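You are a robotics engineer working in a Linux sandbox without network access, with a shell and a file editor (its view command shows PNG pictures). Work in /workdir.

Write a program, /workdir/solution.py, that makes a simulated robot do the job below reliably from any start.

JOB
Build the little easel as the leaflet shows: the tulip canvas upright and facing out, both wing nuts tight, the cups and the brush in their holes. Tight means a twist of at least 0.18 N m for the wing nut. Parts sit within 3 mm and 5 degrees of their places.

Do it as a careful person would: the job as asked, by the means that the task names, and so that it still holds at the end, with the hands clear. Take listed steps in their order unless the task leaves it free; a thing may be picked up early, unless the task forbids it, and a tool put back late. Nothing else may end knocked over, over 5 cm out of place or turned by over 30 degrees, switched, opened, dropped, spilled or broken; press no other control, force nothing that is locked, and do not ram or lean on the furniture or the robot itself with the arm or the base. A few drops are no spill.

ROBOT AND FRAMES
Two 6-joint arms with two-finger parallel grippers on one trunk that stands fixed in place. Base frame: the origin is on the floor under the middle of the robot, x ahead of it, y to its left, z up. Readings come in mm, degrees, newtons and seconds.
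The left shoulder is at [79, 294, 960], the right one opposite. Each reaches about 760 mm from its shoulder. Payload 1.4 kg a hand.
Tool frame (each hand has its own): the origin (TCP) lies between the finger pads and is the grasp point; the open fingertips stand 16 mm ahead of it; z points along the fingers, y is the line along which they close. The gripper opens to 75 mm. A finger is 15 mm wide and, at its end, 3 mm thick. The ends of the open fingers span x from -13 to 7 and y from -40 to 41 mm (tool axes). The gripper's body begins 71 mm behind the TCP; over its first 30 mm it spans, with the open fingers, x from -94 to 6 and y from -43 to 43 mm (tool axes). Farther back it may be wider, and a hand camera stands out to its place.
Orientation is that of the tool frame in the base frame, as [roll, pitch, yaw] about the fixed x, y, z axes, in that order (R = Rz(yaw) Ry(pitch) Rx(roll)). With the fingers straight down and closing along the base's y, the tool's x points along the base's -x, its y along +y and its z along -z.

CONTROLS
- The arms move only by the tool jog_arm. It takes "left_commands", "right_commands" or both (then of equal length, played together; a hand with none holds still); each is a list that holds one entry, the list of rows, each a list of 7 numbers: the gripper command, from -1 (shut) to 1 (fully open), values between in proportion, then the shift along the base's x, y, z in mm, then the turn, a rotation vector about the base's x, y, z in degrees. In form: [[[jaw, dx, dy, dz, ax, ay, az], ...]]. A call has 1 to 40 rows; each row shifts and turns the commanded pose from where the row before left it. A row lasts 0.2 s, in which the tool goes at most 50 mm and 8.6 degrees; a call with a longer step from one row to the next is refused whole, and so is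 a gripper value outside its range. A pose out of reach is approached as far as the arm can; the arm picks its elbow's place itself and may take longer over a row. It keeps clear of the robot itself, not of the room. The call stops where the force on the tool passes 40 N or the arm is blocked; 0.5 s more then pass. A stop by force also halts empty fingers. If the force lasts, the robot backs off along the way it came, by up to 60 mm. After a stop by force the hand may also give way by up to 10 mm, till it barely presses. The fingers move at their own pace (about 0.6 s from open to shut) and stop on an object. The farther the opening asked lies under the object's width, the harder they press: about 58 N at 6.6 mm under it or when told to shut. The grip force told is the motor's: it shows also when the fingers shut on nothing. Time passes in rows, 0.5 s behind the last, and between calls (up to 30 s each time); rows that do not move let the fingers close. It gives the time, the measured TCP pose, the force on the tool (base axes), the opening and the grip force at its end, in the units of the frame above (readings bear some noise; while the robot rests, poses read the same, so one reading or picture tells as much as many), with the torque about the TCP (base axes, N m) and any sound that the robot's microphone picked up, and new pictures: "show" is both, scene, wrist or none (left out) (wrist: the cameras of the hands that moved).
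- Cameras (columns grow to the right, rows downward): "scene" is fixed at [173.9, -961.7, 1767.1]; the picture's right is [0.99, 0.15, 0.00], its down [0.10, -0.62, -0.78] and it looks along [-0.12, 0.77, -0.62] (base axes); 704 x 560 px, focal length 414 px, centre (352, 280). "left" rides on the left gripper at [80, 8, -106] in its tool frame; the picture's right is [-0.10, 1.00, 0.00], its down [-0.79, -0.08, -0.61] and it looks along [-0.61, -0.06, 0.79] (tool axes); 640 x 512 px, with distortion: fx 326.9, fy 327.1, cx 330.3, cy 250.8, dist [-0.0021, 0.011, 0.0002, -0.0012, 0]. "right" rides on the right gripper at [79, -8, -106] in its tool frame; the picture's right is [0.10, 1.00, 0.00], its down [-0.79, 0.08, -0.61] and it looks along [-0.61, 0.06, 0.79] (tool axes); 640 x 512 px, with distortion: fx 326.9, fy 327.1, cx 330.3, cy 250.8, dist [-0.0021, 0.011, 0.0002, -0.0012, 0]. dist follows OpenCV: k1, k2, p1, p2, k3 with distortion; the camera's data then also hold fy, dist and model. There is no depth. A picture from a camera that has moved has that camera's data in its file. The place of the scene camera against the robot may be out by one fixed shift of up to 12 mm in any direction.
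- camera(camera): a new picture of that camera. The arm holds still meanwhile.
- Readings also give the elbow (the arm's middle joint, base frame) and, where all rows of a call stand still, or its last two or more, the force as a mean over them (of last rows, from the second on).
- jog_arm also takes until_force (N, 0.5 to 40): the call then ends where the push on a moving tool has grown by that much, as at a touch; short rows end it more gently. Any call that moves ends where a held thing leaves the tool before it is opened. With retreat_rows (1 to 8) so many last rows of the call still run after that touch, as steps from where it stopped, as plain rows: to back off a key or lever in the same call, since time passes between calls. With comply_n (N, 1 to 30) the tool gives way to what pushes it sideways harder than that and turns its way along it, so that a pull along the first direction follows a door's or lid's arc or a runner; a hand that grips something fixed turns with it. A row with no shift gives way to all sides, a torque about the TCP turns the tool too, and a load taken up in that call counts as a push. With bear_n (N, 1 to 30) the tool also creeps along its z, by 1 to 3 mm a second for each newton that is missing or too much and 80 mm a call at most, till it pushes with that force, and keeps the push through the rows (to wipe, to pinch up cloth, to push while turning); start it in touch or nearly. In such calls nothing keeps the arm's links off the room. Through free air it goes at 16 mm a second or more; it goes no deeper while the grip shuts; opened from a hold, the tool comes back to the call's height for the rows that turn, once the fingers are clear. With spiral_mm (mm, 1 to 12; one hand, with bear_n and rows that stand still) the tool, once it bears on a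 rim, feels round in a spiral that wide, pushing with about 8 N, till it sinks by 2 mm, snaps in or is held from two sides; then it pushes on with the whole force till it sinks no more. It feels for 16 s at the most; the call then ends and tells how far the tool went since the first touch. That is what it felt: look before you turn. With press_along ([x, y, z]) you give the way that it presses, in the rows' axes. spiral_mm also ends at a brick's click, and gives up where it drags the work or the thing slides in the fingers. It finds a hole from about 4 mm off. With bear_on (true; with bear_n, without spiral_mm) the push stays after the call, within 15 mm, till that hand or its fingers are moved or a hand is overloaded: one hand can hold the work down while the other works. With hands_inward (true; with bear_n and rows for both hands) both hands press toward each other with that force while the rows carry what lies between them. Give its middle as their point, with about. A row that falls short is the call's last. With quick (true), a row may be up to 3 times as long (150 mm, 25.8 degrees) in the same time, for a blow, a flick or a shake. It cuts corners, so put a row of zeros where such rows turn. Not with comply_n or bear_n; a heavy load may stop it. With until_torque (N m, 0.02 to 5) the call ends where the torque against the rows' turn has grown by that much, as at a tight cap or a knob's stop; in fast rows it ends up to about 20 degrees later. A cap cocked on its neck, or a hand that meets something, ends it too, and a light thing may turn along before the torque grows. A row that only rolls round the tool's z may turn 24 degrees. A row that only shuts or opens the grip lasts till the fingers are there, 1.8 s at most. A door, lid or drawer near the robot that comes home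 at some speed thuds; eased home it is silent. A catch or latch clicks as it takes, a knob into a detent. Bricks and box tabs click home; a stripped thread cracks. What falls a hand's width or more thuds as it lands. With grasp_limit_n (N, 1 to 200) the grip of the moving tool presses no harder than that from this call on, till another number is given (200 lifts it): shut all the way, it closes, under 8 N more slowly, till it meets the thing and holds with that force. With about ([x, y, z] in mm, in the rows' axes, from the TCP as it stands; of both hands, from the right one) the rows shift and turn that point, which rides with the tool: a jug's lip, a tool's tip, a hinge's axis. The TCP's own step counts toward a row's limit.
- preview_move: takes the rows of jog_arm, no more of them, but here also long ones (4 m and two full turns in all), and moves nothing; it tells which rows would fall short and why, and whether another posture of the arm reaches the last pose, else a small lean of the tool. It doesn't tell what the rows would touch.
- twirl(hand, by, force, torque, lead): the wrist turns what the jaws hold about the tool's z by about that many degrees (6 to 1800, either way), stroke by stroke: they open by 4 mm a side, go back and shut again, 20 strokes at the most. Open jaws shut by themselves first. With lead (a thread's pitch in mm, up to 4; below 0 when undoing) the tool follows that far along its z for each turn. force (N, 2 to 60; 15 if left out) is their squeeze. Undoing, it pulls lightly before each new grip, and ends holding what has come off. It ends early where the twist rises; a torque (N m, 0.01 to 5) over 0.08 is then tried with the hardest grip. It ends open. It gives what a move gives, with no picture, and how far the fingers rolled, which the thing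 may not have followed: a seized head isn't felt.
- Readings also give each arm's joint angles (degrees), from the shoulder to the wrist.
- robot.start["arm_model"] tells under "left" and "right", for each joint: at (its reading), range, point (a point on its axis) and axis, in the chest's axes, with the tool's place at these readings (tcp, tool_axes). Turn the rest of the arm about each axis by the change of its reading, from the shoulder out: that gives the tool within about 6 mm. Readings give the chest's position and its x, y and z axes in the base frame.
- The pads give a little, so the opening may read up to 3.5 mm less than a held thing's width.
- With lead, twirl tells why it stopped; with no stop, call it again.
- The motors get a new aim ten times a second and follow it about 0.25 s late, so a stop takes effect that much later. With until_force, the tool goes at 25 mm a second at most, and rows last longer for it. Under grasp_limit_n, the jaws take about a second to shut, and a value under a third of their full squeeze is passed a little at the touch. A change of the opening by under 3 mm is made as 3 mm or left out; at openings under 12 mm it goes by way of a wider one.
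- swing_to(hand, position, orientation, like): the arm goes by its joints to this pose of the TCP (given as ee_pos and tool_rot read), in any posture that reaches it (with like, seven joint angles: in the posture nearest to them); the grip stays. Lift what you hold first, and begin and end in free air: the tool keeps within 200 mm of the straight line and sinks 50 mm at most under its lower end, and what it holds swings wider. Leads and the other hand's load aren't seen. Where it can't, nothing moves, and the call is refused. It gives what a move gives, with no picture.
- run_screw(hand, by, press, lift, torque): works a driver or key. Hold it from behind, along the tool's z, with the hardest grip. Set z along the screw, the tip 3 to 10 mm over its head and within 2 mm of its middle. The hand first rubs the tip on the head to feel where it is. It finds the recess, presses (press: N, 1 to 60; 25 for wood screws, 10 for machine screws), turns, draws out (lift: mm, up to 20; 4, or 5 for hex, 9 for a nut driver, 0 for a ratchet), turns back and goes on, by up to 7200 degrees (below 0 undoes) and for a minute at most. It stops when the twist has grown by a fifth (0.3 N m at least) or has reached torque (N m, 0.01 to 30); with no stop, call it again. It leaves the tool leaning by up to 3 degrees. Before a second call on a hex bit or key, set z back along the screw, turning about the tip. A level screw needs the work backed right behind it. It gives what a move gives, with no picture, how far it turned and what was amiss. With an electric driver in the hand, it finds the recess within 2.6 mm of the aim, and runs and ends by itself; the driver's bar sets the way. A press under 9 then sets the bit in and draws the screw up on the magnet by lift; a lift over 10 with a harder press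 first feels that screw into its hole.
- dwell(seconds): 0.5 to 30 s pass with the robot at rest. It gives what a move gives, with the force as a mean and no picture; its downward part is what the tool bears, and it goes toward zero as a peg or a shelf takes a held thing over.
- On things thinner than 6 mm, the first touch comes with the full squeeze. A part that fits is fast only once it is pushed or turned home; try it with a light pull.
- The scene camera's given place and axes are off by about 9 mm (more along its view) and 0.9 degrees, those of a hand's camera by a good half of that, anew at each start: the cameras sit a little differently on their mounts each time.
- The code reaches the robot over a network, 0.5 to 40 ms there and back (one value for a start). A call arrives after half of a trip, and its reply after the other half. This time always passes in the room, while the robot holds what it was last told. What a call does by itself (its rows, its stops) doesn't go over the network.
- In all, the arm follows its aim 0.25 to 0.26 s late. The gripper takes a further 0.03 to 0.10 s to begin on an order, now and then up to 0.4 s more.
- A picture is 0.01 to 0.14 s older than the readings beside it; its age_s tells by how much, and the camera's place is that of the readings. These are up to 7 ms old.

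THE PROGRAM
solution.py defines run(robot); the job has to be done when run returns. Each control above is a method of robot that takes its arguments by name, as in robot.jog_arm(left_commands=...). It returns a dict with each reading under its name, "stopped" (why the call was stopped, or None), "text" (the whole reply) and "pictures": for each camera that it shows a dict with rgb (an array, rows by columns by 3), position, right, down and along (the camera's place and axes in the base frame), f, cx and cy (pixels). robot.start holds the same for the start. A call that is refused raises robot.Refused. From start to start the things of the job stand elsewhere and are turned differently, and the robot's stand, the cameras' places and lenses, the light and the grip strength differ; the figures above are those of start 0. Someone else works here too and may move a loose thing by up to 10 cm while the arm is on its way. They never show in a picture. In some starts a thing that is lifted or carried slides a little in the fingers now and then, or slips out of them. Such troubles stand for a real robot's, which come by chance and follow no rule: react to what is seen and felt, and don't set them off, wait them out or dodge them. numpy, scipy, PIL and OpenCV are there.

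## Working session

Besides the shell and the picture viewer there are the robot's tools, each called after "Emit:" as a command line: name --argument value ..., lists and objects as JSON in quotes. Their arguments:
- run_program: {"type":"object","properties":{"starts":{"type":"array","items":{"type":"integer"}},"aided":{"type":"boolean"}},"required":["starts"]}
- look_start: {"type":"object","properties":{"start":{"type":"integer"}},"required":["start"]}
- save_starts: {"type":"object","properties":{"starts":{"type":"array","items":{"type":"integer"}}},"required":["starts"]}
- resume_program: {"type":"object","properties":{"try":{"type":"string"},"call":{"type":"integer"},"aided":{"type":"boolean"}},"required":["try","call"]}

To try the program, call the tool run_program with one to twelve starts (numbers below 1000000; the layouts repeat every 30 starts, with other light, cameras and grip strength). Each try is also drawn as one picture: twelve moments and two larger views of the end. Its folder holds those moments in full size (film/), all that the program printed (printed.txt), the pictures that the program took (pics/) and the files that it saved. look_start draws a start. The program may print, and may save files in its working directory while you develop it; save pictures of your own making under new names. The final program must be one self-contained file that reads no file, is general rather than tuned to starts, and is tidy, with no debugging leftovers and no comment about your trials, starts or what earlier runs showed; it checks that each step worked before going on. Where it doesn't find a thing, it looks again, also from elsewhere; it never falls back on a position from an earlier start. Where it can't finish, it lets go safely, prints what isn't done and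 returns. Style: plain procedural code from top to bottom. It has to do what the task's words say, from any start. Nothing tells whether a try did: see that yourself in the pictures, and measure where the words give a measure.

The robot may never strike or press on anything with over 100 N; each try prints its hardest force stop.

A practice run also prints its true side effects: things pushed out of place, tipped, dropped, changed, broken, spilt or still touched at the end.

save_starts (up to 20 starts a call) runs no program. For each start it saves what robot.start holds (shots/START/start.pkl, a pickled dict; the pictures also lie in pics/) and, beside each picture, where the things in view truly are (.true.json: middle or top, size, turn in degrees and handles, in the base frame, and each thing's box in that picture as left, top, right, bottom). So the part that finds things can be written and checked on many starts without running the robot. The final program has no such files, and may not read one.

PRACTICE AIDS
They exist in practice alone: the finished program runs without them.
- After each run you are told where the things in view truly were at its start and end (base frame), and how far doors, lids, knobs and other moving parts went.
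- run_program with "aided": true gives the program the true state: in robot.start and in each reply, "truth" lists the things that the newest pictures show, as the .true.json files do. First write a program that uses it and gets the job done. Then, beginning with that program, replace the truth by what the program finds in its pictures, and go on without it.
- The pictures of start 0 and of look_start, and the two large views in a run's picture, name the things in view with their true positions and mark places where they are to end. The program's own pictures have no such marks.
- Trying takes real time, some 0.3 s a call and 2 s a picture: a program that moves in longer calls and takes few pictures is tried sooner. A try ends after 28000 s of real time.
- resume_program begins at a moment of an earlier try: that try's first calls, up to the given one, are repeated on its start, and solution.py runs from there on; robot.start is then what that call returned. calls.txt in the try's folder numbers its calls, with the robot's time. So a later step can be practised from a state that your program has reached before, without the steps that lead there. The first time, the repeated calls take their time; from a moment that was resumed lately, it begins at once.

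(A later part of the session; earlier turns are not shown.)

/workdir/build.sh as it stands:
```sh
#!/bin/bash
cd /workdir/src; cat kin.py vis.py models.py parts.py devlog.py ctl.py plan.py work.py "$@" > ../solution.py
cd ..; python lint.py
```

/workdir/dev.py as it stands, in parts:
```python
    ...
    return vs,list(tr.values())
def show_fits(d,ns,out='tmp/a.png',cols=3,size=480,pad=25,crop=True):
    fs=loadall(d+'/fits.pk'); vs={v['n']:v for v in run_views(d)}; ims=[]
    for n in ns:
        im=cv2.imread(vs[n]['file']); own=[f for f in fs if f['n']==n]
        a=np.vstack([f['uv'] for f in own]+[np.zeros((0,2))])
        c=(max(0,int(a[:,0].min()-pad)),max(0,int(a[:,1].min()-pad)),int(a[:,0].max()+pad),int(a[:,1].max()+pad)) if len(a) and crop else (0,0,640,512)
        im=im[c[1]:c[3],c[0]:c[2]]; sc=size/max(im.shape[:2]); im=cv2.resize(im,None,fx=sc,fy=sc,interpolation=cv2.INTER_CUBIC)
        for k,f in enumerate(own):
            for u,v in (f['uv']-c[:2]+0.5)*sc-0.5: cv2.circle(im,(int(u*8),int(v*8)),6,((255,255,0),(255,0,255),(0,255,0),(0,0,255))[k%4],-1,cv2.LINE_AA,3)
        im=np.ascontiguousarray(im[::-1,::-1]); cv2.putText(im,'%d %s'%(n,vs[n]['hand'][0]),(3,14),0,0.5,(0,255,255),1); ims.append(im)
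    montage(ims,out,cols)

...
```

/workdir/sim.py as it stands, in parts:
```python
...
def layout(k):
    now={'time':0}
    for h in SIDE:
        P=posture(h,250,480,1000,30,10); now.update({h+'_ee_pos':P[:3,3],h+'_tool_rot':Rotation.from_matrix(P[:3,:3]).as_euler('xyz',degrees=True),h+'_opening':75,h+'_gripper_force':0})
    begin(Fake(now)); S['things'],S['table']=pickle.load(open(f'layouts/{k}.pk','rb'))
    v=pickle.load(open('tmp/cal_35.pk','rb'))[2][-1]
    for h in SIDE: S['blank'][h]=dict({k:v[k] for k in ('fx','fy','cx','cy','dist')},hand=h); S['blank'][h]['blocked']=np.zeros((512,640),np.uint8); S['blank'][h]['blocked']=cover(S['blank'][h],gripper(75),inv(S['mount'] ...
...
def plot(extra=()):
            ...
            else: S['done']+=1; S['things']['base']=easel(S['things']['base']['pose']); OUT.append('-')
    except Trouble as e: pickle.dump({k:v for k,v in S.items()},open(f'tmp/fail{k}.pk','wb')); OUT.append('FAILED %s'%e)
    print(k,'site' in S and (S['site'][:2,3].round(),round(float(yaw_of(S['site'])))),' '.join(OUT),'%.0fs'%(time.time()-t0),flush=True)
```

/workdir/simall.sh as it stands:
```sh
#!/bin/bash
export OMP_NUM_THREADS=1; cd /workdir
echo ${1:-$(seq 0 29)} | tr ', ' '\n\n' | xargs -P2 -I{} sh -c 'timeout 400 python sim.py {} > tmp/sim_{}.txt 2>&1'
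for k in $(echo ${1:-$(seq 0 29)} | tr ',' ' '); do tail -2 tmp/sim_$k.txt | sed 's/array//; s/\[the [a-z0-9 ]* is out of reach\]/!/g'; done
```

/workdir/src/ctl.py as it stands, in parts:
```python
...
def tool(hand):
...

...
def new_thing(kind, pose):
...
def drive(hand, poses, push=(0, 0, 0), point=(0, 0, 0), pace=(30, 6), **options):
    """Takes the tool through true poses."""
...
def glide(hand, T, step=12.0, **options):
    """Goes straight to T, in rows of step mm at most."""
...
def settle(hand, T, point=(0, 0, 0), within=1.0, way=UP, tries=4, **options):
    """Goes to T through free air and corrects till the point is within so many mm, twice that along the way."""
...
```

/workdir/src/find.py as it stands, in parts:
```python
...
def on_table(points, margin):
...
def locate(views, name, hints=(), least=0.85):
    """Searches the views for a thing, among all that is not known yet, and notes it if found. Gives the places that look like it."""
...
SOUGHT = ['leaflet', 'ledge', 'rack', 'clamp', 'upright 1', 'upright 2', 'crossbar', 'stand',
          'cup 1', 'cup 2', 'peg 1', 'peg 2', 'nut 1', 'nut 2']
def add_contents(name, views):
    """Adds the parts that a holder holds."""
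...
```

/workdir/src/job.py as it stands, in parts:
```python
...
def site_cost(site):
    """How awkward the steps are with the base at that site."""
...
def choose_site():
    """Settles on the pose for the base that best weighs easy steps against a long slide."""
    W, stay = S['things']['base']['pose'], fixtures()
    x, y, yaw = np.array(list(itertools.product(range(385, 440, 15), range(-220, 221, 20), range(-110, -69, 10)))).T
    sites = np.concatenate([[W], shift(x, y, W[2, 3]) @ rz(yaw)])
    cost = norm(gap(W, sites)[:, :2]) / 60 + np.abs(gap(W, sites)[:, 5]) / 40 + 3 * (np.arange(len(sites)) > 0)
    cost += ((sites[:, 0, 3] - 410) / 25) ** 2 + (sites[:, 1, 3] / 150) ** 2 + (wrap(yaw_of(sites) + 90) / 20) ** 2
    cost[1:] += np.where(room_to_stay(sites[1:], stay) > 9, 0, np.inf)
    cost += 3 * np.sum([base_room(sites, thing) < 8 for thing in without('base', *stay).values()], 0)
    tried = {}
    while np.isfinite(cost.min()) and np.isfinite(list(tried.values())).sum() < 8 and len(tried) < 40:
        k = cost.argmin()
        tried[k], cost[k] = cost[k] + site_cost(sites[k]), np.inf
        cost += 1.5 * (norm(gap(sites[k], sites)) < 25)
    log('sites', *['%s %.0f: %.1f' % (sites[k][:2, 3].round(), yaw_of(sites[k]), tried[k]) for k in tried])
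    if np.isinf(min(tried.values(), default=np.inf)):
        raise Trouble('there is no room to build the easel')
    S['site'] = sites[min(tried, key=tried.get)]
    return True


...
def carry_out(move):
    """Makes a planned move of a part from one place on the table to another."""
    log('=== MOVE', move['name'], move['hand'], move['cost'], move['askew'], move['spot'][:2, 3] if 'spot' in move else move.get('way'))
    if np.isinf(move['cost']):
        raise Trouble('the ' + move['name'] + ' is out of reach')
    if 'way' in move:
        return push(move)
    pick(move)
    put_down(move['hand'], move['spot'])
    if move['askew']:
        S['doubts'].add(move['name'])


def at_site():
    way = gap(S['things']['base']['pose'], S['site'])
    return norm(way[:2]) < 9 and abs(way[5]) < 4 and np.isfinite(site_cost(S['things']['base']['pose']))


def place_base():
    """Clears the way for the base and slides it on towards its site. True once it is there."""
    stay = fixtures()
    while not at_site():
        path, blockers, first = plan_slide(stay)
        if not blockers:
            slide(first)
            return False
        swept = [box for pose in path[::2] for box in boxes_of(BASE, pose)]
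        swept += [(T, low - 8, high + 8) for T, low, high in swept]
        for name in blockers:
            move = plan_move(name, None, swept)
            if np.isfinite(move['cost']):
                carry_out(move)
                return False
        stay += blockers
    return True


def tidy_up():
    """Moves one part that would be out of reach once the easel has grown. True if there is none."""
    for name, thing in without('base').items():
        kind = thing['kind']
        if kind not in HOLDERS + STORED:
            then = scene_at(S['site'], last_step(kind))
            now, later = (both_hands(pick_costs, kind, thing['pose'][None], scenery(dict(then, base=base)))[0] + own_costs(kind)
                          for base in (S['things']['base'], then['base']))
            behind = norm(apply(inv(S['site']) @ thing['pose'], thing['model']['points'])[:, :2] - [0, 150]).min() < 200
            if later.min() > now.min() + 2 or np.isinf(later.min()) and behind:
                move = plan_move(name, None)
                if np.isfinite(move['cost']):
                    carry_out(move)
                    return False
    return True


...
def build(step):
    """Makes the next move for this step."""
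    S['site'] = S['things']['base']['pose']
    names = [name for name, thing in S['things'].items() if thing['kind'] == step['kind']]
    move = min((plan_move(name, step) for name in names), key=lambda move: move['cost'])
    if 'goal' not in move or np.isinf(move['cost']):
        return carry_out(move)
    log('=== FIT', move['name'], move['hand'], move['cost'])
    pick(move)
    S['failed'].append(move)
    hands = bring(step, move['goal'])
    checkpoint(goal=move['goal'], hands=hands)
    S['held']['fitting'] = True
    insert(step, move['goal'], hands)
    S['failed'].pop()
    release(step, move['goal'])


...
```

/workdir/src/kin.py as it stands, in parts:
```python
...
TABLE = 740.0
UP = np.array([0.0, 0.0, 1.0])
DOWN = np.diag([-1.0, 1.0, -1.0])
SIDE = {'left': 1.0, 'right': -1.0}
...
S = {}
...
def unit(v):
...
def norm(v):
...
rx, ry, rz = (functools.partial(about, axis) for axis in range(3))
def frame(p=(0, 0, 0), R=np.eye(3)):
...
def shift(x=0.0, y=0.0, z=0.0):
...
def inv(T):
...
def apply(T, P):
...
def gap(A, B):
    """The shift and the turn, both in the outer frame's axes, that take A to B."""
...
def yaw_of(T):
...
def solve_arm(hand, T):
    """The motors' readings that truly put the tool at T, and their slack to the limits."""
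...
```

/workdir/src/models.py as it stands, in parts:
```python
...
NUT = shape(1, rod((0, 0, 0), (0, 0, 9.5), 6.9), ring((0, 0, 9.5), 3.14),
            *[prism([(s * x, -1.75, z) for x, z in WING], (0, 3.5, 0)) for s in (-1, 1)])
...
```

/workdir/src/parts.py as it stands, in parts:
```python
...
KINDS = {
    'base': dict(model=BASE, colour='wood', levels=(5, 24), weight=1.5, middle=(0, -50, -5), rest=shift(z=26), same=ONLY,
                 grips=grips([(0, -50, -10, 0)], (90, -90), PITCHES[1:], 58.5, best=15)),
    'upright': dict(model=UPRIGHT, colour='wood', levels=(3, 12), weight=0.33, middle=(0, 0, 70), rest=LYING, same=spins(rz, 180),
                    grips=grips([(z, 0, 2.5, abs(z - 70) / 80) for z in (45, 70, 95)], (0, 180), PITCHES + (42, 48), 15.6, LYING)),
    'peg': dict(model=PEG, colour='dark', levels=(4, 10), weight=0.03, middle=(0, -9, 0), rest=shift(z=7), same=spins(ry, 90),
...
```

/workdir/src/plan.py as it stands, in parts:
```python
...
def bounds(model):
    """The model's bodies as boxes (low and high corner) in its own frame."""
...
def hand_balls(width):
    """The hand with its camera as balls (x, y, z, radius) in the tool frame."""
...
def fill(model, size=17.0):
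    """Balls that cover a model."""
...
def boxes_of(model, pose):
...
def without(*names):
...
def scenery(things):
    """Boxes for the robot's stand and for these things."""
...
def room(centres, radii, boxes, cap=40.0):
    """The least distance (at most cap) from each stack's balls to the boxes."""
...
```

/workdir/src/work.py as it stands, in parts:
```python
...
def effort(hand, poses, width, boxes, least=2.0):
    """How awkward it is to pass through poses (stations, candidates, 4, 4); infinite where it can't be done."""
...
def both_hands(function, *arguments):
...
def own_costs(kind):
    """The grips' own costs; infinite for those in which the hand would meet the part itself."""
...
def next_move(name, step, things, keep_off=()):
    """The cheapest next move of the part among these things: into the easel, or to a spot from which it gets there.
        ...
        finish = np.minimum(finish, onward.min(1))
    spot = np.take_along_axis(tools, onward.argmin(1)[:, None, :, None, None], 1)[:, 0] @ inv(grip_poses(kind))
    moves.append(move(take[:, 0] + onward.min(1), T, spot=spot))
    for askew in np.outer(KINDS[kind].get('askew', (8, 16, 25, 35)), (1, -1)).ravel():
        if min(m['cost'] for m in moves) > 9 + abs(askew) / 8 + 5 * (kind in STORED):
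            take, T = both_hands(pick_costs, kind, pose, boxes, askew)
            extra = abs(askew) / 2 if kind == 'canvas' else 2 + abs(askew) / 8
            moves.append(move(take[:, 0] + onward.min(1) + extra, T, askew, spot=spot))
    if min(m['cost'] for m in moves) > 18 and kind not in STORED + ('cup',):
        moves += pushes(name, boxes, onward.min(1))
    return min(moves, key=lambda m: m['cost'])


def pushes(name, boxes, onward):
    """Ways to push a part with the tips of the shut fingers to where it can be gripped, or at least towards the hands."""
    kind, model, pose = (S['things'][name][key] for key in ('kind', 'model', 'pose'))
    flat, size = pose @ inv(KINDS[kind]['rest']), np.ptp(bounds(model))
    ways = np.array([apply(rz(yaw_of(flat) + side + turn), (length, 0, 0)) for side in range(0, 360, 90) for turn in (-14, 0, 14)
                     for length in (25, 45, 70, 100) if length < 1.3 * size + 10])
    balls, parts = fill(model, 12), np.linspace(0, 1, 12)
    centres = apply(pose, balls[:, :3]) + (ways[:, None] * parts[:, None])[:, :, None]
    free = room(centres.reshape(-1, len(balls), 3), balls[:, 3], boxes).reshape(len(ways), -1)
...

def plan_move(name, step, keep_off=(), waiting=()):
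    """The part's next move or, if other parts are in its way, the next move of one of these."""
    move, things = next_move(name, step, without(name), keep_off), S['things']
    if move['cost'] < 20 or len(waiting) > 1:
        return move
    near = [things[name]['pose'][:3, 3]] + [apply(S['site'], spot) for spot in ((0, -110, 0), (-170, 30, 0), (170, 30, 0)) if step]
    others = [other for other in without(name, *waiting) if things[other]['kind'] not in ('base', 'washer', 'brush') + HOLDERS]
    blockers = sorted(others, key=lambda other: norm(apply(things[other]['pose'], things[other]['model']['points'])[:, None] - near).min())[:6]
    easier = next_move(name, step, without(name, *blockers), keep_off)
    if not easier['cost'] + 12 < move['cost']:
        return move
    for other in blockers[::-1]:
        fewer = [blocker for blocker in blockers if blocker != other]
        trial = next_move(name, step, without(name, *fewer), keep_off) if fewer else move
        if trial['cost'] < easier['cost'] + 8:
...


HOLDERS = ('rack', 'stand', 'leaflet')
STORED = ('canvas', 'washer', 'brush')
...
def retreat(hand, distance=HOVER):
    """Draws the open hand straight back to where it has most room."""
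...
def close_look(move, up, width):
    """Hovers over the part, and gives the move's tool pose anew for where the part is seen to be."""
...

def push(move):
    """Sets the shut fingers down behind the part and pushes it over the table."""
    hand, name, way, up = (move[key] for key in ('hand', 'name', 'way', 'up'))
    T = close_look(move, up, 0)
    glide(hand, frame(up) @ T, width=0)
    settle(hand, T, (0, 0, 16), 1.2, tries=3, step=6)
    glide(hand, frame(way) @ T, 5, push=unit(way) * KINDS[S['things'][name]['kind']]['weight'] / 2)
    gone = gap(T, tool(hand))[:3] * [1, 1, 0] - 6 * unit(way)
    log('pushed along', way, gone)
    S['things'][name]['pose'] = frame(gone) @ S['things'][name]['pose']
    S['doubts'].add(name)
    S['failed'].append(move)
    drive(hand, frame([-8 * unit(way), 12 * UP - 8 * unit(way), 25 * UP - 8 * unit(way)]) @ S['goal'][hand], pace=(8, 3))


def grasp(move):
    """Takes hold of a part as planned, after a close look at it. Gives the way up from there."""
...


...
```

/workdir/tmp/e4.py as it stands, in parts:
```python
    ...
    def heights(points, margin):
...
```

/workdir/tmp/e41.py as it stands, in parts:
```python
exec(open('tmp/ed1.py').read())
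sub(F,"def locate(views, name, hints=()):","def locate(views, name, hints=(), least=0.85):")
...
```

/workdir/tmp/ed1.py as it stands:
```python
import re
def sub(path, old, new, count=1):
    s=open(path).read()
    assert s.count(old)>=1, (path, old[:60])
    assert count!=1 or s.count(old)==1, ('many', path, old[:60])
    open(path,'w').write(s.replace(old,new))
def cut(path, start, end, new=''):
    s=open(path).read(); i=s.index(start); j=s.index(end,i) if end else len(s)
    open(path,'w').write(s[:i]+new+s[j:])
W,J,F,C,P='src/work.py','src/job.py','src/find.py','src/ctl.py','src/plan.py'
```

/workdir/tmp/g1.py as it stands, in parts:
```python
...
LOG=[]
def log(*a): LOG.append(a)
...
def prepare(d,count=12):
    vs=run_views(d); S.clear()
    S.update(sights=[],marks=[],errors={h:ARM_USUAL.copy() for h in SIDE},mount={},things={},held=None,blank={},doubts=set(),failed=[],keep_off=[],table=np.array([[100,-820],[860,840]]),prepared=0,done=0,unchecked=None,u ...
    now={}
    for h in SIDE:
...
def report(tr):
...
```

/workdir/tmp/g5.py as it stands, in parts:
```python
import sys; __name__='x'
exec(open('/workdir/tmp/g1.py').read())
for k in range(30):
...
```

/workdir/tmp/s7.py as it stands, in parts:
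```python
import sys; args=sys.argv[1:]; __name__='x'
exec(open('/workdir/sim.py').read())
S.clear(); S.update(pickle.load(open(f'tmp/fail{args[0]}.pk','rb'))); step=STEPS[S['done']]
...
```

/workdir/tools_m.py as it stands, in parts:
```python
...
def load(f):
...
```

```bash
cd /workdir && cat > tmp/p1.py <<'EOF'
import sys; args=sys.argv[1:]; __name__='x'
exec(open('/workdir/sim.py').read())
ims=[]
for k in args:
    S.clear(); S.update(pickle.load(open(f'tmp/fail{k}.pk','rb'))); im=plot(); cv2.putText(im,k,(20,30),0,.8,(0,0,255)); ims.append(im)
    print(k,S['done'],{n:np.round([*apply(t['pose'],KINDS[t['kind']].get('middle',(0,0,0)))[:2],yaw_of(t['pose']@inv(KINDS[t['kind']]['rest']))]).tolist() for n,t in S['things'].items()})
cv2.imwrite('tmp/a.png',np.vstack([np.hstack((ims+[ims[0]*0])[i:i+2]) for i in range(0,len(ims),2)]))
EOF
sed -i 's/^            if any(t\[.kind.\]==STEPS/            if any(t["kind"]==STEPS/' sim.py; python - <<'EOF'
import re
s=open('/workdir/sim.py').read()
s=s.replace("pickle.dump({k:v for k,v in S.items()}","pickle.dump({k:v for k,v in S.items() if k!='robot'}")
open('/workdir/sim.py','w').write(s)
EOF
export OMP_NUM_THREADS=1; python tmp/p1.py 0 5 17 20 29
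```

```text
0 11 {'leaflet': [694.0, -63.0, -86.0], 'rack': [566.0, -180.0, -0.0], 'brush': [566.0, -180.0, -0.0], 'stand': [574.0, 261.0, 91.0], 'cup 1': [302.0, -262.0, -45.0], 'cup 2': [622.0, 46.0, -70.0], 'nut 1': [607.0, -211.0, 110.0], 'base': [386.0, -13.0, -80.0]}
5 0 {'leaflet': [581.0, 256.0, -81.0], 'ledge': [393.0, -210.0, 96.0], 'rack': [468.0, -30.0, 0.0], 'brush': [468.0, -30.0, 0.0], 'washer 1': [468.0, -85.0, 0.0], 'washer 2': [468.0, -130.0, 0.0], 'clamp': [382.0, 416.0, -88.0], 'upright 1': [292.0, 419.0, 92.0], 'upright 2': [175.0, 406.0, 91.0], 'crossbar': [253.0, -236.0, 167.0], 'stand': [474.0, 410.0, -90.0], 'canvas': [474.0, 410.0, -90.0], 'cup 1': [199.0, 190.0, -15.0], 'cup 2': [542.0, -140.0, -90.0], 'peg 1': [268.0, 241.0, -65.0], 'peg 2': [269.0, 241.0, -64.0], 'nut 1': [281.0, -154.0, -158.0], 'nut 2': [537.0, -19.0, 126.0], 'base': [376.0, 180.0, -70.0]}
17 1 {'base': [318.0, -155.0, -90.0], 'leaflet': [617.0, -285.0, -91.0], 'ledge': [398.0, -538.0, 83.0], 'rack': [466.0, -380.0, 0.0], 'brush': [466.0, -380.0, 0.0], 'washer 1': [466.0, -435.0, 0.0], 'washer 2': [466.0, -480.0, 0.0], 'clamp': [378.0, 82.0, -90.0], 'upright 2': [184.0, 42.0, 92.0], 'crossbar': [291.0, -460.0, 78.0], 'stand': [475.0, 60.0, 90.0], 'canvas': [475.0, 60.0, -90.0], 'cup 1': [324.0, -338.0, 90.0], 'cup 2': [203.0, -138.0, -105.0], 'peg 1': [248.0, -271.0, 64.0], 'peg 2': [247.0, -271.0, 67.0], 'nut 1': [229.0, -354.0, 112.0], 'nut 2': [240.0, 148.0, 108.0]}
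20 4 {'leaflet': [699.0, -51.0, -92.0], 'ledge': [675.0, -394.0, 77.0], 'rack': [565.0, -280.0, 0.0], 'brush': [565.0, -280.0, 0.0], 'washer 1': [565.0, -335.0, 0.0], 'washer 2': [565.0, -380.0, 0.0], 'clamp': [494.0, 146.0, -83.0], 'crossbar': [401.0, -301.0, 125.0], 'stand': [574.0, 161.0, -90.0], 'cup 2': [507.0, -479.0, 165.0], 'nut 1': [412.0, -452.0, -165.0], 'nut 2': [413.0, -451.0, 14.0], 'cup 1': [515.0, 377.0, 25.0], 'base': [356.0, -48.0, -100.0], 'canvas': [326.0, 291.0, 70.0]}
29 6 {'leaflet': [721.0, 28.0, -91.0], 'rack': [565.0, -81.0, -0.0], 'brush': [565.0, -81.0, -0.0], 'washer 1': [565.0, -136.0, -0.0], 'washer 2': [565.0, -181.0, -0.0], 'clamp': [645.0, 336.0, 92.0], 'stand': [577.0, 360.0, -91.0], 'cup 1': [297.0, -182.0, -30.0], 'cup 2': [638.0, 49.0, -165.0], 'nut 2': [509.0, 442.0, 14.0], 'base': [356.0, 48.0, -80.0], 'nut 1': [512.0, -419.0, -50.0], 'crossbar': [398.0, -393.0, 42.0]}
```

View /workdir/tmp/a.png

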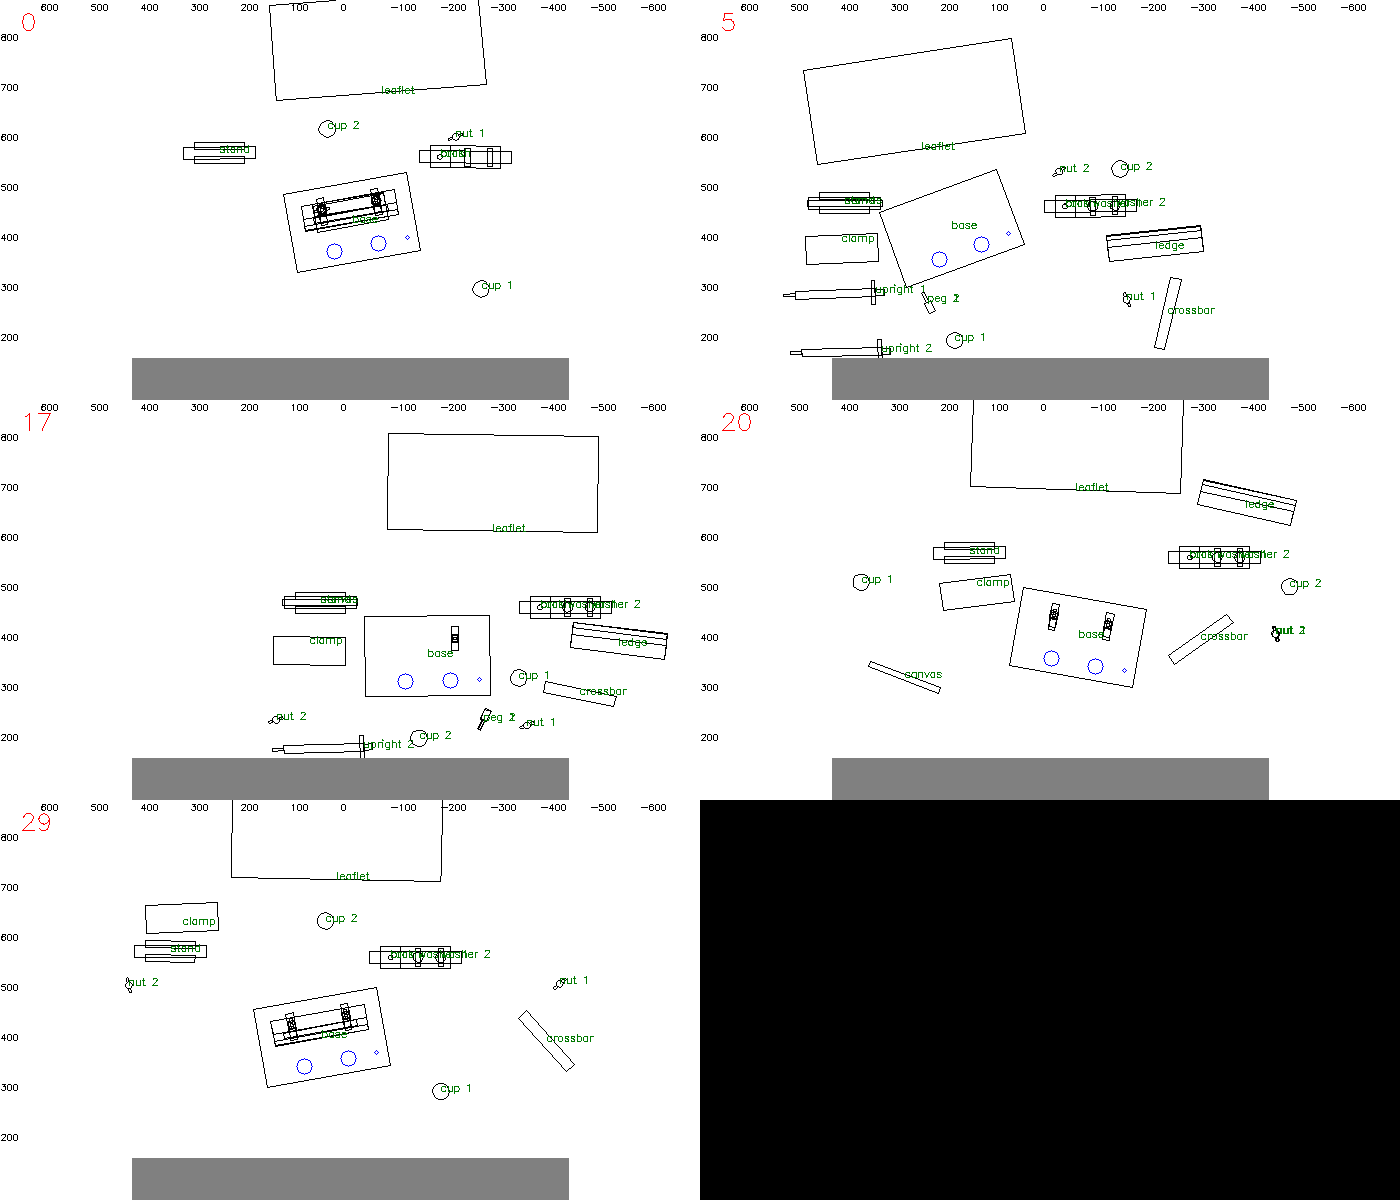

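```bash
cd /workdir && cat > tmp/e42.py <<'EOF'
exec(open('tmp/ed1.py').read())
sub(W,"""    if min(m['cost'] for m in moves) > 18 and kind not in STORED + ('cup',):
        moves += pushes(name, boxes, onward.min(1))
""","")
cut(W,"def pushes(name","def plan_move","")
sub(W,'''    near = [things[name]['pose'][:3, 3]] + [apply(S['site'], spot) for spot in ((0, -110, 0), (-170, 30, 0), (170, 30, 0)) if step]
    others = [other for other in without(name, *waiting) if things[other]['kind'] not in ('base', 'washer', 'brush') + HOLDERS]
    blockers = sorted(others, key=lambda other: norm(apply(things[other]['pose'], things[other]['model']['points'])[:, None] - near).min())[:6]
''','''    near = [things[name]['pose'][:3, 3]] + [apply(S['site'], spot) for spot in ((0, -110, 0), (-170, 30, 0), (170, 30, 0)) if step]
    blockers = [other for distance, other in neighbours(near, name, *waiting)[:6]]
''')
sub(W,'''def plan_move(''','''def neighbours(points, *but):
    """The parts that can be put aside, each after its distance from the points, the nearest first."""
    return sorted((norm(apply(thing['pose'], thing['model']['points'])[:, None] - points).min(), name)
                  for name, thing in without(*but).items() if thing['kind'] not in ('base', 'washer', 'brush') + HOLDERS)


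def plan_move(''')
sub(W,'''HOLDERS = (''','''def fingers_behind(hand, point, ahead, top, count=700):
    """Poses in which the shut fingers, just over the table, would first touch a part that high at the point; and the touches' heights."""
    balls, heading = hand_balls(0), np.degrees(np.arctan2(point[1] - 300 * SIDE[hand], point[0] - 60))
    yaw, pitch, roll = np.random.default_rng(len(S['failed'])).uniform([-120, -64, -50], [120, 50, 50], (count, 3)).T
    turns = rz(heading + yaw) @ ry(pitch) @ rx(roll) @ frame(R=DOWN)
    at = apply(turns, balls[:, :3])
    height = at[..., 2] - (at[..., 2] - balls[:, 3]).min(1, keepdims=True) + 1.5
    first = np.arange(count), np.where(height < top + 2, at @ ahead + balls[:, 3], -np.inf).argmax(1)
    return frame(point * [1, 1, 0] + (TABLE + height[first])[:, None] * UP - at[first] - balls[first[1], 3:] * ahead) @ turns, height[first]


def pushes(kind, pose, boxes):
    """The pushes that a part can be given, square to a side: at the middle they shift it, near one end they turn it about the other."""
    model, found = KINDS[kind]['model'], []
    middle, own = apply(pose, KINDS[kind]['middle']) * [1, 1, 0] + (TABLE + 4) * UP, boxes_of(model, pose)
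    balls, size = fill(model, 12), np.ptp(bounds(model))
    centres, gone = apply(pose, balls[:, :3]), np.arange(0, min(1.3 * size + 10, 110), 18)
    for turn, end in itertools.product(range(0, 360, 90 if size > 60 else 45), (0, -1, 1)):
        ahead, across = rz(yaw_of(pose @ inv(KINDS[kind]['rest'])) + turn)[:3, :2].T
        length = np.ptp(centres @ across)
        if end and length < 60:
            continue
        ray = middle + 0.3 * end * length * across - np.arange(150.0)[:, None] * ahead
        start = ray[np.nonzero(room(ray[:, None], np.zeros(1), own) < 6)[0].max()]
        pivot = middle - (0.45 * end * length or 1e5) * across
        motions = frame(pivot) @ rz(-np.degrees(gone / ((start - pivot) @ across))) @ frame(-pivot)
        free = room(apply(motions, centres), balls[:, 3], boxes)
        count = np.cumprod((free > np.minimum(free[0] - 1 + gone / 6, 5)) & on_table(apply(motions, centres), -20).all(1)).sum()
        path = apply(motions, start) - start + 6 * ahead
        for hand in list(SIDE) * int(count > 1):
            T, height = fingers_behind(hand, start, ahead, centres[:, 2].max() + 5 - TABLE)
            up = 12 * UP - 20 * T[:, :3, 2]
            cost = effort(hand, frame([up, 0 * up]) @ T, 0, boxes, 4) + height / 8
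            cost[cost < np.inf] += effort(hand, (frame([up, up / 2, 0 * up]) @ T)[:, cost < np.inf], 0, own, 2.5) / 4
            some, worst = np.argsort(cost)[:40], 0
            for k in range(1, count):
                worst = np.maximum(worst, effort(hand, (frame(path[k]) @ T[some])[None], 0, boxes, 4))
                best = (cost[some] + worst).argmin()
                found.append(dict(cost=cost[some[best]] + worst[best] + 3 + gone[k] / 60, hand=hand, T=T[some[best]], askew=0.0,
                                  up=up[some[best]], path=path[:k + 1], motion=motions[k], pose=motions[k] @ pose))
    return [push for push in found if np.isfinite(push['cost'])]


def plan_push(name):
    """The first of up to three pushes that bring a part to where it can be gripped, or None."""
    kind, boxes = S['things'][name]['kind'], scenery(without(name))
    plans = [dict(name=name, pose=S['things'][name]['pose'], cost=0)]
    for depth in range(3):
        plans = [{**push, **plan, 'pose': push['pose'], 'cost': plan['cost'] + push['cost']}
                 for plan in plans for push in pushes(kind, plan['pose'], boxes)]
        if not plans:
            break
        poses = np.array([plan['pose'] for plan in plans])
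        cost = np.min([(both_hands(pick_costs, kind, poses, boxes, askew)[0] + own_costs(kind)).min((0, 2)) + abs(askew) / 5
                       for askew in (0, -16, 16)], 0) * 2 + [plan['cost'] for plan in plans]
        if np.isfinite(cost.min()):
            return plans[cost.argmin()]
        plans = [plans[k] for k in np.random.default_rng(0).permutation(len(plans))[:30]]
    return None


def any_move(names, step, keep_off=()):
    """The cheapest next move of one of these parts; failing that a push, or the move of a part that leaves no room for a push."""
    move = min((plan_move(name, step, keep_off) for name in names), key=lambda move: move['cost'])
    thing = S['things'][move['name']]
    if move['cost'] < 40 or thing['kind'] in STORED + ('cup',):
        return move
    push, points = plan_push(move['name']), apply(thing['pose'], thing['model']['points'])
    if push or np.isfinite(move['cost']):
        return push or move
    keep_off = list(keep_off) + [(np.eye(4), points.min(0) - 130, points.max(0) + 130)]
    moves = [next_move(other, None, without(other), keep_off) for distance, other in neighbours(points, move['name']) if distance < 130]
    return next((other for other in moves if np.isfinite(other['cost'])), move)


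HOLDERS = (''')
cut(W,"def push(move):","def grasp(move)",'''def push(move):
    """Sets the shut fingers down behind the part and pushes it over the table."""
    hand, name, path, up = (move[key] for key in ('hand', 'name', 'path', 'up'))
    T, thing, ahead = close_look(move, up, 0), S['things'][name], unit(path[-1] - path[-2])
    glide(hand, frame(up) @ T, width=0)
    settle(hand, T, (0, 0, 16), 1.2, tries=3, step=6)
    drive(hand, frame(path) @ T, ahead * KINDS[thing['kind']]['weight'] / 2, pace=(5, 3))
    log('pushed along', path[-1], gap(T, tool(hand)))
    S['doubts'].add(name)
    S['failed'].append(move)
    glide(hand, frame(-7 * ahead) @ S['goal'][hand], 4)
    thing['pose'] = move['motion'] @ thing['pose']
    retreat(hand, 30)


''')
sub(J,"if 'way' in move:","if 'motion' in move:")
sub(J,"else move.get('way'))","else move.get('path', [None])[-1])")
sub(J,"move = plan_move(name, None, swept)","move = any_move([name], None, swept)")
sub(J,"move = plan_move(name, None)\n","move = any_move([name], None)\n")
sub(J,"move = min((plan_move(name, step) for name in names), key=lambda move: move['cost'])","move = any_move(names, step)")
# sites that turned out bad
sub(J,"""    tried = {}
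""","""    cost += sum(6 * (norm(gap(site, sites)) < 12) for site in S['shunned'])
    tried = {}
""")
sub(J,"""    if np.isinf(min(tried.values(), default=np.inf)):""","""    for k in sorted(tried, key=tried.get)[:4]:
        tried[k] += 3 * sum(np.isinf(site_cost(sites[k] @ shift(x, y))) for x, y in ((4, 4), (-4, -4), (4, -4), (-4, 4)) if k > 0)
        if tried[k] == min(tried.values()):
            break
    if np.isinf(min(tried.values(), default=np.inf)):""")
sub(J,"""    return norm(way[:2]) < 9 and abs(way[5]) < 4 and np.isfinite(site_cost(S['things']['base']['pose']))
""","""    return norm(way[:2]) < 9 and abs(way[5]) < 4
""")
sub(J,"""        stay += blockers
    return True
""","""        stay += blockers
    if np.isinf(site_cost(S['things']['base']['pose'])):
        S['shunned'].append(S['site'])
        return not choose_site()
    return True
""")
sub(C,"keep_off=[],\n","keep_off=[], shunned=[],\n")
EOF
python tmp/e42.py; ./build.sh find.py job.py
cat > tmp/g6.py <<'EOF'
import sys; args=sys.argv[1:]; __name__='x'
exec(open('/workdir/tmp/g1.py').read())
for d in args:
    k=int(d.split('start')[1])%30
    LOG.clear(); views,tr,rest=prepare(d)
    for name in SOUGHT:
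        locate(views,name)
        if name in S['things']: add_contents(name,views)
    print(k,[n for n in SOUGHT if n not in S['things']],report(tr),{n:t['pose'][:2,3].round().tolist() for n,t in S['things'].items() if n[:3] in('peg','nut')},[(t['name'],t['centre'][:2]) for t in tr if 'peg' in t['name'] or 'nut' in t['name']])
    pickle.dump((S['things'],S['table']),open(f'layouts/{k}.pk','wb'))
EOF
export OMP_NUM_THREADS=1; python - <<'EOF'
import sys; __name__='x'
exec(open('/workdir/sim.py').read())
for k in range(30):
    th=pickle.load(open(f'layouts/{k}.pk','rb'))[0]
    d=[n for n in('peg','nut','cup','upright') if n+' 2' not in th or norm((th[n+' 1']['pose']-th[n+' 2']['pose'])[:2,3])<20]
    if d: print(k,d)
EOF
```

```text
2 ['nut']
3 ['nut']
4 ['nut']
5 ['peg']
6 ['nut']
7 ['nut']
13 ['nut']
17 ['peg']
19 ['nut']
20 ['nut']
23 ['peg', 'nut']
25 ['nut']
```

```bash
cd /workdir && export OMP_NUM_THREADS=1; (python tmp/g6.py runs/039_start2 runs/036_start3 runs/036_start4 runs/039_start5 runs/036_start6 runs/034_start7 > tmp/o1.txt 2>&1 & python tmp/g6.py runs/036_start13 runs/037_start17 runs/034_start19 runs/037_start20 runs/038_start23 runs/038_start25 > tmp/o2.txt 2>&1; wait); cat tmp/o1.txt tmp/o2.txt | cut -c1-420
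```

```text
2 [] [] {'peg 1': [350.0, -30.0], 'peg 2': [320.0, 226.0], 'nut 1': [322.0, -196.0], 'nut 2': [600.0, -107.0]} [('ledge peg', [321.0, 227.0]), ('ledge peg', [352.0, -31.0]), ('wing nut', [325.0, -195.0]), ('wing nut', [603.0, -105.0]), ('ledge peg', [390.0, -67.0]), ('ledge peg', [382.0, -358.0]), ('ledge peg', [386.0, 106.0]), ('ledge peg', [403.0, 104.0]), ('ledge peg', [414.0, 103.0]), ('ledge peg', [416.0, 102.0]
3 [] [] {'peg 1': [443.0, 150.0], 'peg 2': [595.0, -57.0], 'nut 1': [274.0, -274.0], 'nut 2': [321.0, 77.0]} [('ledge peg', [445.0, 149.0]), ('ledge peg', [596.0, -57.0]), ('wing nut', [275.0, -273.0]), ('wing nut', [323.0, 77.0])]
4 [] [] {'peg 1': [638.0, 49.0], 'peg 2': [303.0, -79.0], 'nut 1': [314.0, 10.0], 'nut 2': [642.0, -128.0]} [('ledge peg', [305.0, -79.0]), ('ledge peg', [638.0, 48.0]), ('wing nut', [641.0, -127.0]), ('wing nut', [314.0, 10.0])]
5 [] [] {'peg 1': [278.0, 245.0], 'peg 2': [229.0, 43.0], 'nut 1': [278.0, -155.0], 'nut 2': [536.0, -21.0]} [('ledge peg', [277.0, 245.0]), ('ledge peg', [231.0, 44.0]), ('wing nut', [536.0, -18.0]), ('wing nut', [278.0, -153.0])]
6 ['nut 2'] ['crossbar off 5'] {'peg 1': [356.0, 14.0], 'peg 2': [243.0, -48.0], 'nut 1': [352.0, 165.0]} [('ledge peg', [356.0, 15.0]), ('wing nut', [353.0, 164.0]), ('wing nut', [401.0, 12.0]), ('ledge peg', [244.0, -47.0])]
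7 [] ['upright 2 off 4', 'cup 2 off 6'] {'peg 1': [261.0, -149.0], 'peg 2': [223.0, 93.0], 'nut 1': [309.0, -216.0], 'nut 2': [320.0, -27.0]} [('ledge peg', [224.0, 92.0]), ('ledge peg', [262.0, -147.0]), ('wing nut', [322.0, -28.0]), ('wing nut', [310.0, -216.0]), ('ledge peg', [398.0, 58.0]), ('ledge peg', [417.0, 61.0]), ('ledge peg', [434.0, 63.0]), ('ledge peg', [438.0, 63.0]), ('ledge peg', [449.0, 60.0]), ('le
13 ['leaflet'] ['cup 1 off 5'] {'peg 1': [338.0, 86.0], 'peg 2': [629.0, -1.0], 'nut 1': [344.0, 0.0], 'nut 2': [628.0, 76.0]} [('ledge peg', [338.0, 88.0]), ('ledge peg', [630.0, -1.0]), ('wing nut', [630.0, 77.0]), ('wing nut', [345.0, 0.0])]
17 [] [] {'peg 1': [241.0, -267.0], 'peg 2': [556.0, 108.0], 'nut 1': [231.0, -354.0], 'nut 2': [488.0, -125.0]} [('ledge peg', [240.0, -267.0]), ('wing nut', [228.0, -353.0]), ('ledge peg', [557.0, 107.0]), ('wing nut', [487.0, -124.0])]
19 [] [] {'peg 1': [416.0, -46.0], 'peg 2': [300.0, 182.0], 'nut 1': [342.0, 42.0], 'nut 2': [213.0, 128.0]} [('ledge peg', [418.0, -48.0]), ('ledge peg', [301.0, 183.0]), ('wing nut', [214.0, 128.0]), ('wing nut', [343.0, 43.0]), ('ledge peg', [258.0, -158.0]), ('ledge peg', [413.0, 535.0]), ('wing nut', [518.0, -407.0]), ('ledge peg', [367.0, 182.0]), ('ledge peg', [383.0, 180.0]), ('ledge peg', [400.0, 183.0]), ('
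20 [] [] {'peg 1': [383.0, -130.0], 'peg 2': [651.0, 134.0], 'nut 1': [413.0, -452.0], 'nut 2': [640.0, -92.0]} [('ledge peg', [651.0, 133.0]), ('ledge peg', [382.0, -132.0]), ('wing nut', [640.0, -92.0]), ('wing nut', [413.0, -450.0])]
23 [] [] {'peg 1': [403.0, 192.0], 'peg 2': [223.0, 162.0], 'nut 1': [280.0, 18.0], 'nut 2': [238.0, -18.0]} [('ledge peg', [402.0, 195.0]), ('ledge peg', [222.0, 162.0]), ('wing nut', [239.0, -18.0]), ('wing nut', [280.0, 19.0])]
25 [] ['cup 2 off 5'] {'peg 1': [337.0, 112.0], 'peg 2': [358.0, -0.0], 'nut 1': [270.0, -47.0], 'nut 2': [623.0, -120.0]} [('ledge peg', [359.0, 0.0]), ('ledge peg', [340.0, 112.0]), ('wing nut', [625.0, -120.0]), ('wing nut', [272.0, -49.0])]
```

```bash
cd /workdir && export OMP_NUM_THREADS=1; python - <<'EOF'
import sys; __name__='x'
exec(open('/workdir/sim.py').read())
th,tab=pickle.load(open('layouts/6.pk','rb')); th['nut 2']=new_thing('nut',shift(401,12,TABLE)); pickle.dump((th,tab),open('layouts/6.pk','wb'))
th,tab=pickle.load(open('layouts/13.pk','rb')); o=pickle.load(open('layouts_old/13.pk','rb'))[0]; th['leaflet']=o['leaflet']; pickle.dump((th,tab),open('layouts/13.pk','wb'))
EOF
./simall.sh 0,5,17,20,29,8,10,28 | cut -c1-460
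```

```text
0 (([435.,  -4.]), -80) slide mv(peg 2 r 16 a-16) uprL1 uprL1 pegR5 pinch3/inf mv(ledge r 18) mv(peg 1 l 9) pegR4 pinchinf/3 ledR4 mv(canvas l 13 a3) canL1 claL3 croL3 wasR4 wasR5 nutL2 mv(nut 1 r 14 DRAG[-18. -38.]) mv(nut 1 r 12 a25) nutR3 cupR1 cupL2 bruR1 45s
5 (([392.,  95.]), -110) slide mv(nut 2 l 7) uprL2 mv(upright 2 l 6 DRAG[-1. 60.]) mv(upright 2 l 7) uprL2 mv(peg 1 l 8) pegL4 pinch3/inf mv(ledge r 17) mv(peg 2 r 10) pegR4 pinchinf/3 ledR3 canL2 claL3 mv(crossbar r 6) croR2 wasL5 wasR4 nutL3 nutL4 cupR1 cupL2 bruR1 49s
17 (([ 370., -156.]), -90) mv(nut 2 r 7) uprL2 mv(upright 2 l 15 DRAG[  1. -42.]) mv(cup 2 l 6) mv(upright 2 l 15 DRAG[  1. -42.]) mv(upright 2 l 15 DRAG[  2. -60.]) mv(upright 2 r 8 DRAG[42.  1.]) mv(upright 2 l 6) uprL1 mv(peg 2 r 11) pegL4 pinch3/inf mv(cup 1 r 23) mv(peg 1 l 18 a-35) pegR6 pinchinf/4 mv(ledge r 8) ledR4 canR3 claR2 croR2 wasR3 wasR4 nutR2 nutR4 cupL1 cupL2 bruR1 297s
20 (([390., -56.]), -110) mv(cup 1 l 5) mv(peg 1 r 9) slide mv(nut 2 r 14 a-35) uprL2 uprL2 pegR4 pinch3/inf mv(canvas l 33) mv(peg 2 l 21 a-35) pegL7 pinchinf/3 mv(ledge r 8 DRAG[ 76. -20.]) mv(ledge r 17 a-16) ledL6 canL2 claL3 croR2 wasR3 wasR4 nutR2 nutR2 cupL1 cupR2 bruR1 55s
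29 (([405.,  56.]), -80) mv(nut 2 l 7) slide mv(nut 1 r 12 a-16) uprL1 uprL1 pegL5 pinch3/inf mv(crossbar r 16) mv(peg 2 r 9) pegR4 pinchinf/3 ledR4 mv(canvas l 12 a3) canL1 mv(clamp l 10 DRAG[-80.  -0.]) claL3 croR3 wasR5 wasR5 nutL2 nutR3 cupL1 cupL2 bruR1 40s
8 (([390., -56.]), -80) mv(cup 1 r 5) mv(peg 2 l 9) mv(nut 1 r 7) mv(nut 2 r 7) slide slide uprL1 uprL1 pegL4 pinch3/inf mv(ledge r 18) mv(peg 1 r 9) pegR4 pinchinf/3 ledL4 mv(canvas l 13 a3) canL1 claL2 mv(crossbar r 9 DRAG[-93.  58.]) croR2 wasR4 wasR4 nutR2 nutR3 cupR1 cupR1 bruR1 57s
10 (([390.,  56.]), -90) mv(peg 1 r 9) slide uprL1 uprL2 pegR4 pinch3/inf mv(peg 2 l 9) pegL4 pinchinf/3 mv(ledge r 8) ledL4 canL1 claL2 mv(crossbar r 7) croR2 wasR4 wasR4 mv(nut 1 l 8) nutL2 mv(nut 2 l inf) ! mv(nut 2 l inf) ! mv(nut 2 l inf) ! FAILED the nut 2 is out of reach 138s
28 (([388.,  97.]), -90) slide uprL1 mv(upright 2 l 7 DRAG[ 2. 96.]) uprL2 mv(peg 2 l 9) pegL4 pinch3/inf mv(ledge r 23) mv(peg 1 l 16 a25) pegL4 pinchinf/3 ledR4 canL2 claL2 croL2 wasL5 wasR4 nutL2 nutL4 cupL1 cupR2 bruR1 58s
```

```bash
cd /workdir && export OMP_NUM_THREADS=1; cat > tmp/p2.py <<'EOF'
import sys; args=sys.argv[1:]; __name__='x'
exec(open('/workdir/sim.py').read())
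S.clear(); S.update(pickle.load(open(f'tmp/fail10.pk','rb')))
t=S['things']['nut 2']; print(t['pose'][:3,3],yaw_of(t['pose']))
boxes=scenery(without('nut 2'))
for hand in SIDE:
  for x in (150,160,170,180,190):
    p=np.array([x,121,TABLE+3.])
    yaw,pitch,roll=np.random.default_rng(0).uniform([-180,-75,-75],[180,75,75],(30000,3)).T
    heading=np.degrees(np.arctan2(p[1]-300*SIDE[hand],p[0]-60))
    T=frame(p)@rz(heading+yaw)@ry(pitch)@rx(roll)@frame(R=DOWN)@shift(z=-16)
    t0=time.time(); c=effort(hand,T[None],0,boxes,4); ok=np.isfinite(c)
    print(hand,x,ok.sum(),(solve_arm(hand,T)[1]>3).sum(),round(time.time()-t0,1), ok.any() and [np.percentile(a[ok],[0,50,100]).round() for a in (yaw,pitch,roll)])
EOF
python tmp/p2.py
```

```text
[170. 121. 740.] 0.0
left 150 107 14350 0.8 [array([-29.,  46., 161.]), array([-32.,  23.,  38.]), array([-63., -10.,  54.])]
left 160 425 14178 0.8 [array([-42.,  40., 169.]), array([-42.,  20.,  38.]), array([-63., -13.,  54.])]
left 170 698 13993 0.8 [array([-65.,  36., 177.]), array([-44.,  15.,  38.]), array([-63., -11.,  59.])]
left 180 837 13867 0.8 [array([-73.,  29., 168.]), array([-45.,  13.,  38.]), array([-63., -12.,  54.])]
left 190 1028 13713 0.8 [array([-90.,  14., 175.]), array([-50.,  11.,  38.]), array([-63., -13.,  54.])]
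right 150 26 9940 0.5 [array([-148.,  -73.,    3.]), array([-31.,  29.,  37.]), array([-36.,  14.,  63.])]
right 160 193 9892 0.6 [array([-138.,  -66.,   21.]), array([-38.,  22.,  37.]), array([-34.,  15.,  63.])]
right 170 339 9824 0.6 [array([-138.,  -64.,   40.]), array([-45.,  16.,  37.]), array([-33.,  13.,  56.])]
right 180 416 9764 0.6 [array([-138.,  -47.,   55.]), array([-45.,  11.,  37.]), array([-31.,  19.,  59.])]
right 190 467 9711 0.6 [array([-138.,  -25.,   60.]), array([-47.,   8.,  37.]), array([-29.,  19.,  59.])]
```

```bash
cd /workdir && cat > tmp/e43.py <<'EOF'
exec(open('tmp/ed1.py').read())
sub(W,"ahead, top, count=700):","ahead, top, count):")
sub(W,"uniform([-120, -64, -50], [120, 50, 50], (count, 3))","uniform([-140, -64, -62], [140, 40, 62], (count, 3))")
sub(W,"def pushes(kind, pose, boxes):","def pushes(kind, pose, boxes, tries):")
sub(W,"centres[:, 2].max() + 5 - TABLE)","centres[:, 2].max() + 5 - TABLE, tries)")
sub(W,"pushes(kind, plan['pose'], boxes)]","pushes(kind, plan['pose'], boxes, max(8000 // len(plans), 700))]")
sub(W,"len(plans))[:30]]","len(plans))[:20]]")
EOF
python tmp/e43.py; ./build.sh find.py job.py; ./simall.sh 10,17,20,29 | cut -c1-460
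```

```text
10 (([390.,  56.]), -90) mv(peg 1 r 9) slide uprL1 uprL2 pegR4 pinch3/inf mv(peg 2 l 9) pegL4 pinchinf/3 mv(ledge r 8) ledL4 canL1 claL2 mv(crossbar r 7) croR2 wasR4 wasR4 mv(nut 1 l 8) nutL2 mv(nut 2 l inf) ! mv(nut 2 l inf) ! mv(nut 2 l inf) ! FAILED the nut 2 is out of reach 116s
17 (([ 370., -156.]), -90) mv(nut 2 r 7) uprL2 mv(upright 2 l 8 DRAG[42.  1.]) mv(upright 2 l 6) uprL1 mv(peg 2 r 11) pegL4 pinch3/inf mv(cup 1 r 25) mv(peg 1 l 19 a-35) pegR6 pinchinf/4 ledR10 canR3 claR2 croR2 wasR3 wasR4 nutR2 nutR4 cupL2 cupR2 bruR1 38s
20 (([390., -56.]), -110) mv(cup 1 l 5) mv(peg 1 r 9) slide mv(nut 2 r 14 a-35) uprL2 uprL2 pegR4 pinch3/inf mv(canvas l 33) mv(peg 2 l 21 a-35) pegL7 pinchinf/3 mv(ledge r 7 DRAG[ 76. -20.]) mv(ledge r 17 a-16) ledL6 canL2 claL3 croR2 wasR3 wasR4 nutR2 nutR2 cupL1 cupR2 bruR1 56s
29 (([405.,  56.]), -80) mv(nut 2 l 7) slide mv(nut 1 r 12 a-16) uprL1 uprL1 pegL5 pinch3/inf mv(crossbar r 16) mv(peg 2 r 9) pegR4 pinchinf/3 ledR4 mv(canvas l 12 a3) canL1 mv(clamp l 10 DRAG[-80.  -0.]) claL3 croR3 wasR5 wasR5 nutL2 nutR3 cupL1 cupL2 bruR1 41s
```

```bash
cd /workdir && export OMP_NUM_THREADS=1; cat > tmp/p2.py <<'EOF'
import sys; args=sys.argv[1:]; __name__='x'
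exec(open('/workdir/sim.py').read())
S.clear(); S.update(pickle.load(open(f'tmp/fail10.pk','rb')))
t=S['things']['nut 2']; boxes=scenery(without('nut 2')); own=boxes_of(NUT,t['pose'])
print([(p['hand'],round(p['cost']),p['path'][-1].round()) for p in pushes('nut',t['pose'],boxes,8000)])
for turn in (0,45,-45,65,-65):
  ahead=rz(turn)[:3,0]; ray=t['pose'][:3,3]+4*UP-np.arange(150.)[:,None]*ahead; start=ray[np.nonzero(room(ray[:,None],np.zeros(1),own)<6)[0].max()]
  T,h=fingers_behind('left',start,ahead,20,8000)
  a=np.isfinite(effort('left',T[None],0,boxes,4)); b=np.isfinite(effort('left',T[None],0,own,2.5))
  print(turn,start,a.sum(),(a&b).sum(),[(a&b&np.isfinite(effort('left',(frame(u*UP-25*T[:,:3,2])@T)[None],0,boxes,4))&np.isfinite(effort('left',(frame(u*UP-25*T[:,:3,2])@T)[None],0,own,2.5))).sum() for u in (0,6,12)])
EOF
python tmp/p2.py
```

```text
[('left', 6, array([-0., 24.,  0.])), ('left', 6, array([ 0., 42.,  0.])), ('right', 5, array([-0., 24.,  0.])), ('right', 6, array([ 0., 42.,  0.])), ('left', 6, array([-17.,  17.,   0.])), ('right', 6, array([-17.,  17.,   0.])), ('left', 6, array([-24.,  -0.,   0.])), ('right', 6, array([-24.,  -0.,   0.])), ('left', 6, array([-17., -17.,   0.])), ('right', 6, array([-17., -17.,   0.])), ('left', 6, array([  0., -24.,   0.])), ('left', 6, array([ -0., -42.,   0.])), ('right', 7, array([  0., -24.,   0.])), ('right', 7, array([ -0., -42.,   0.]))]
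0 [150. 121. 744.] 0 0 [np.int64(0), np.int64(0), np.int64(0)]
45 [159.39 110.39 744.  ] 0 0 [np.int64(0), np.int64(0), np.int64(0)]
-45 [159.39 131.61 744.  ] 0 0 [np.int64(0), np.int64(0), np.int64(0)]
65 [164.08 108.31 744.  ] 4 4 [np.int64(3), np.int64(4), np.int64(4)]
-65 [164.08 133.69 744.  ] 7 7 [np.int64(7), np.int64(7), np.int64(7)]
```

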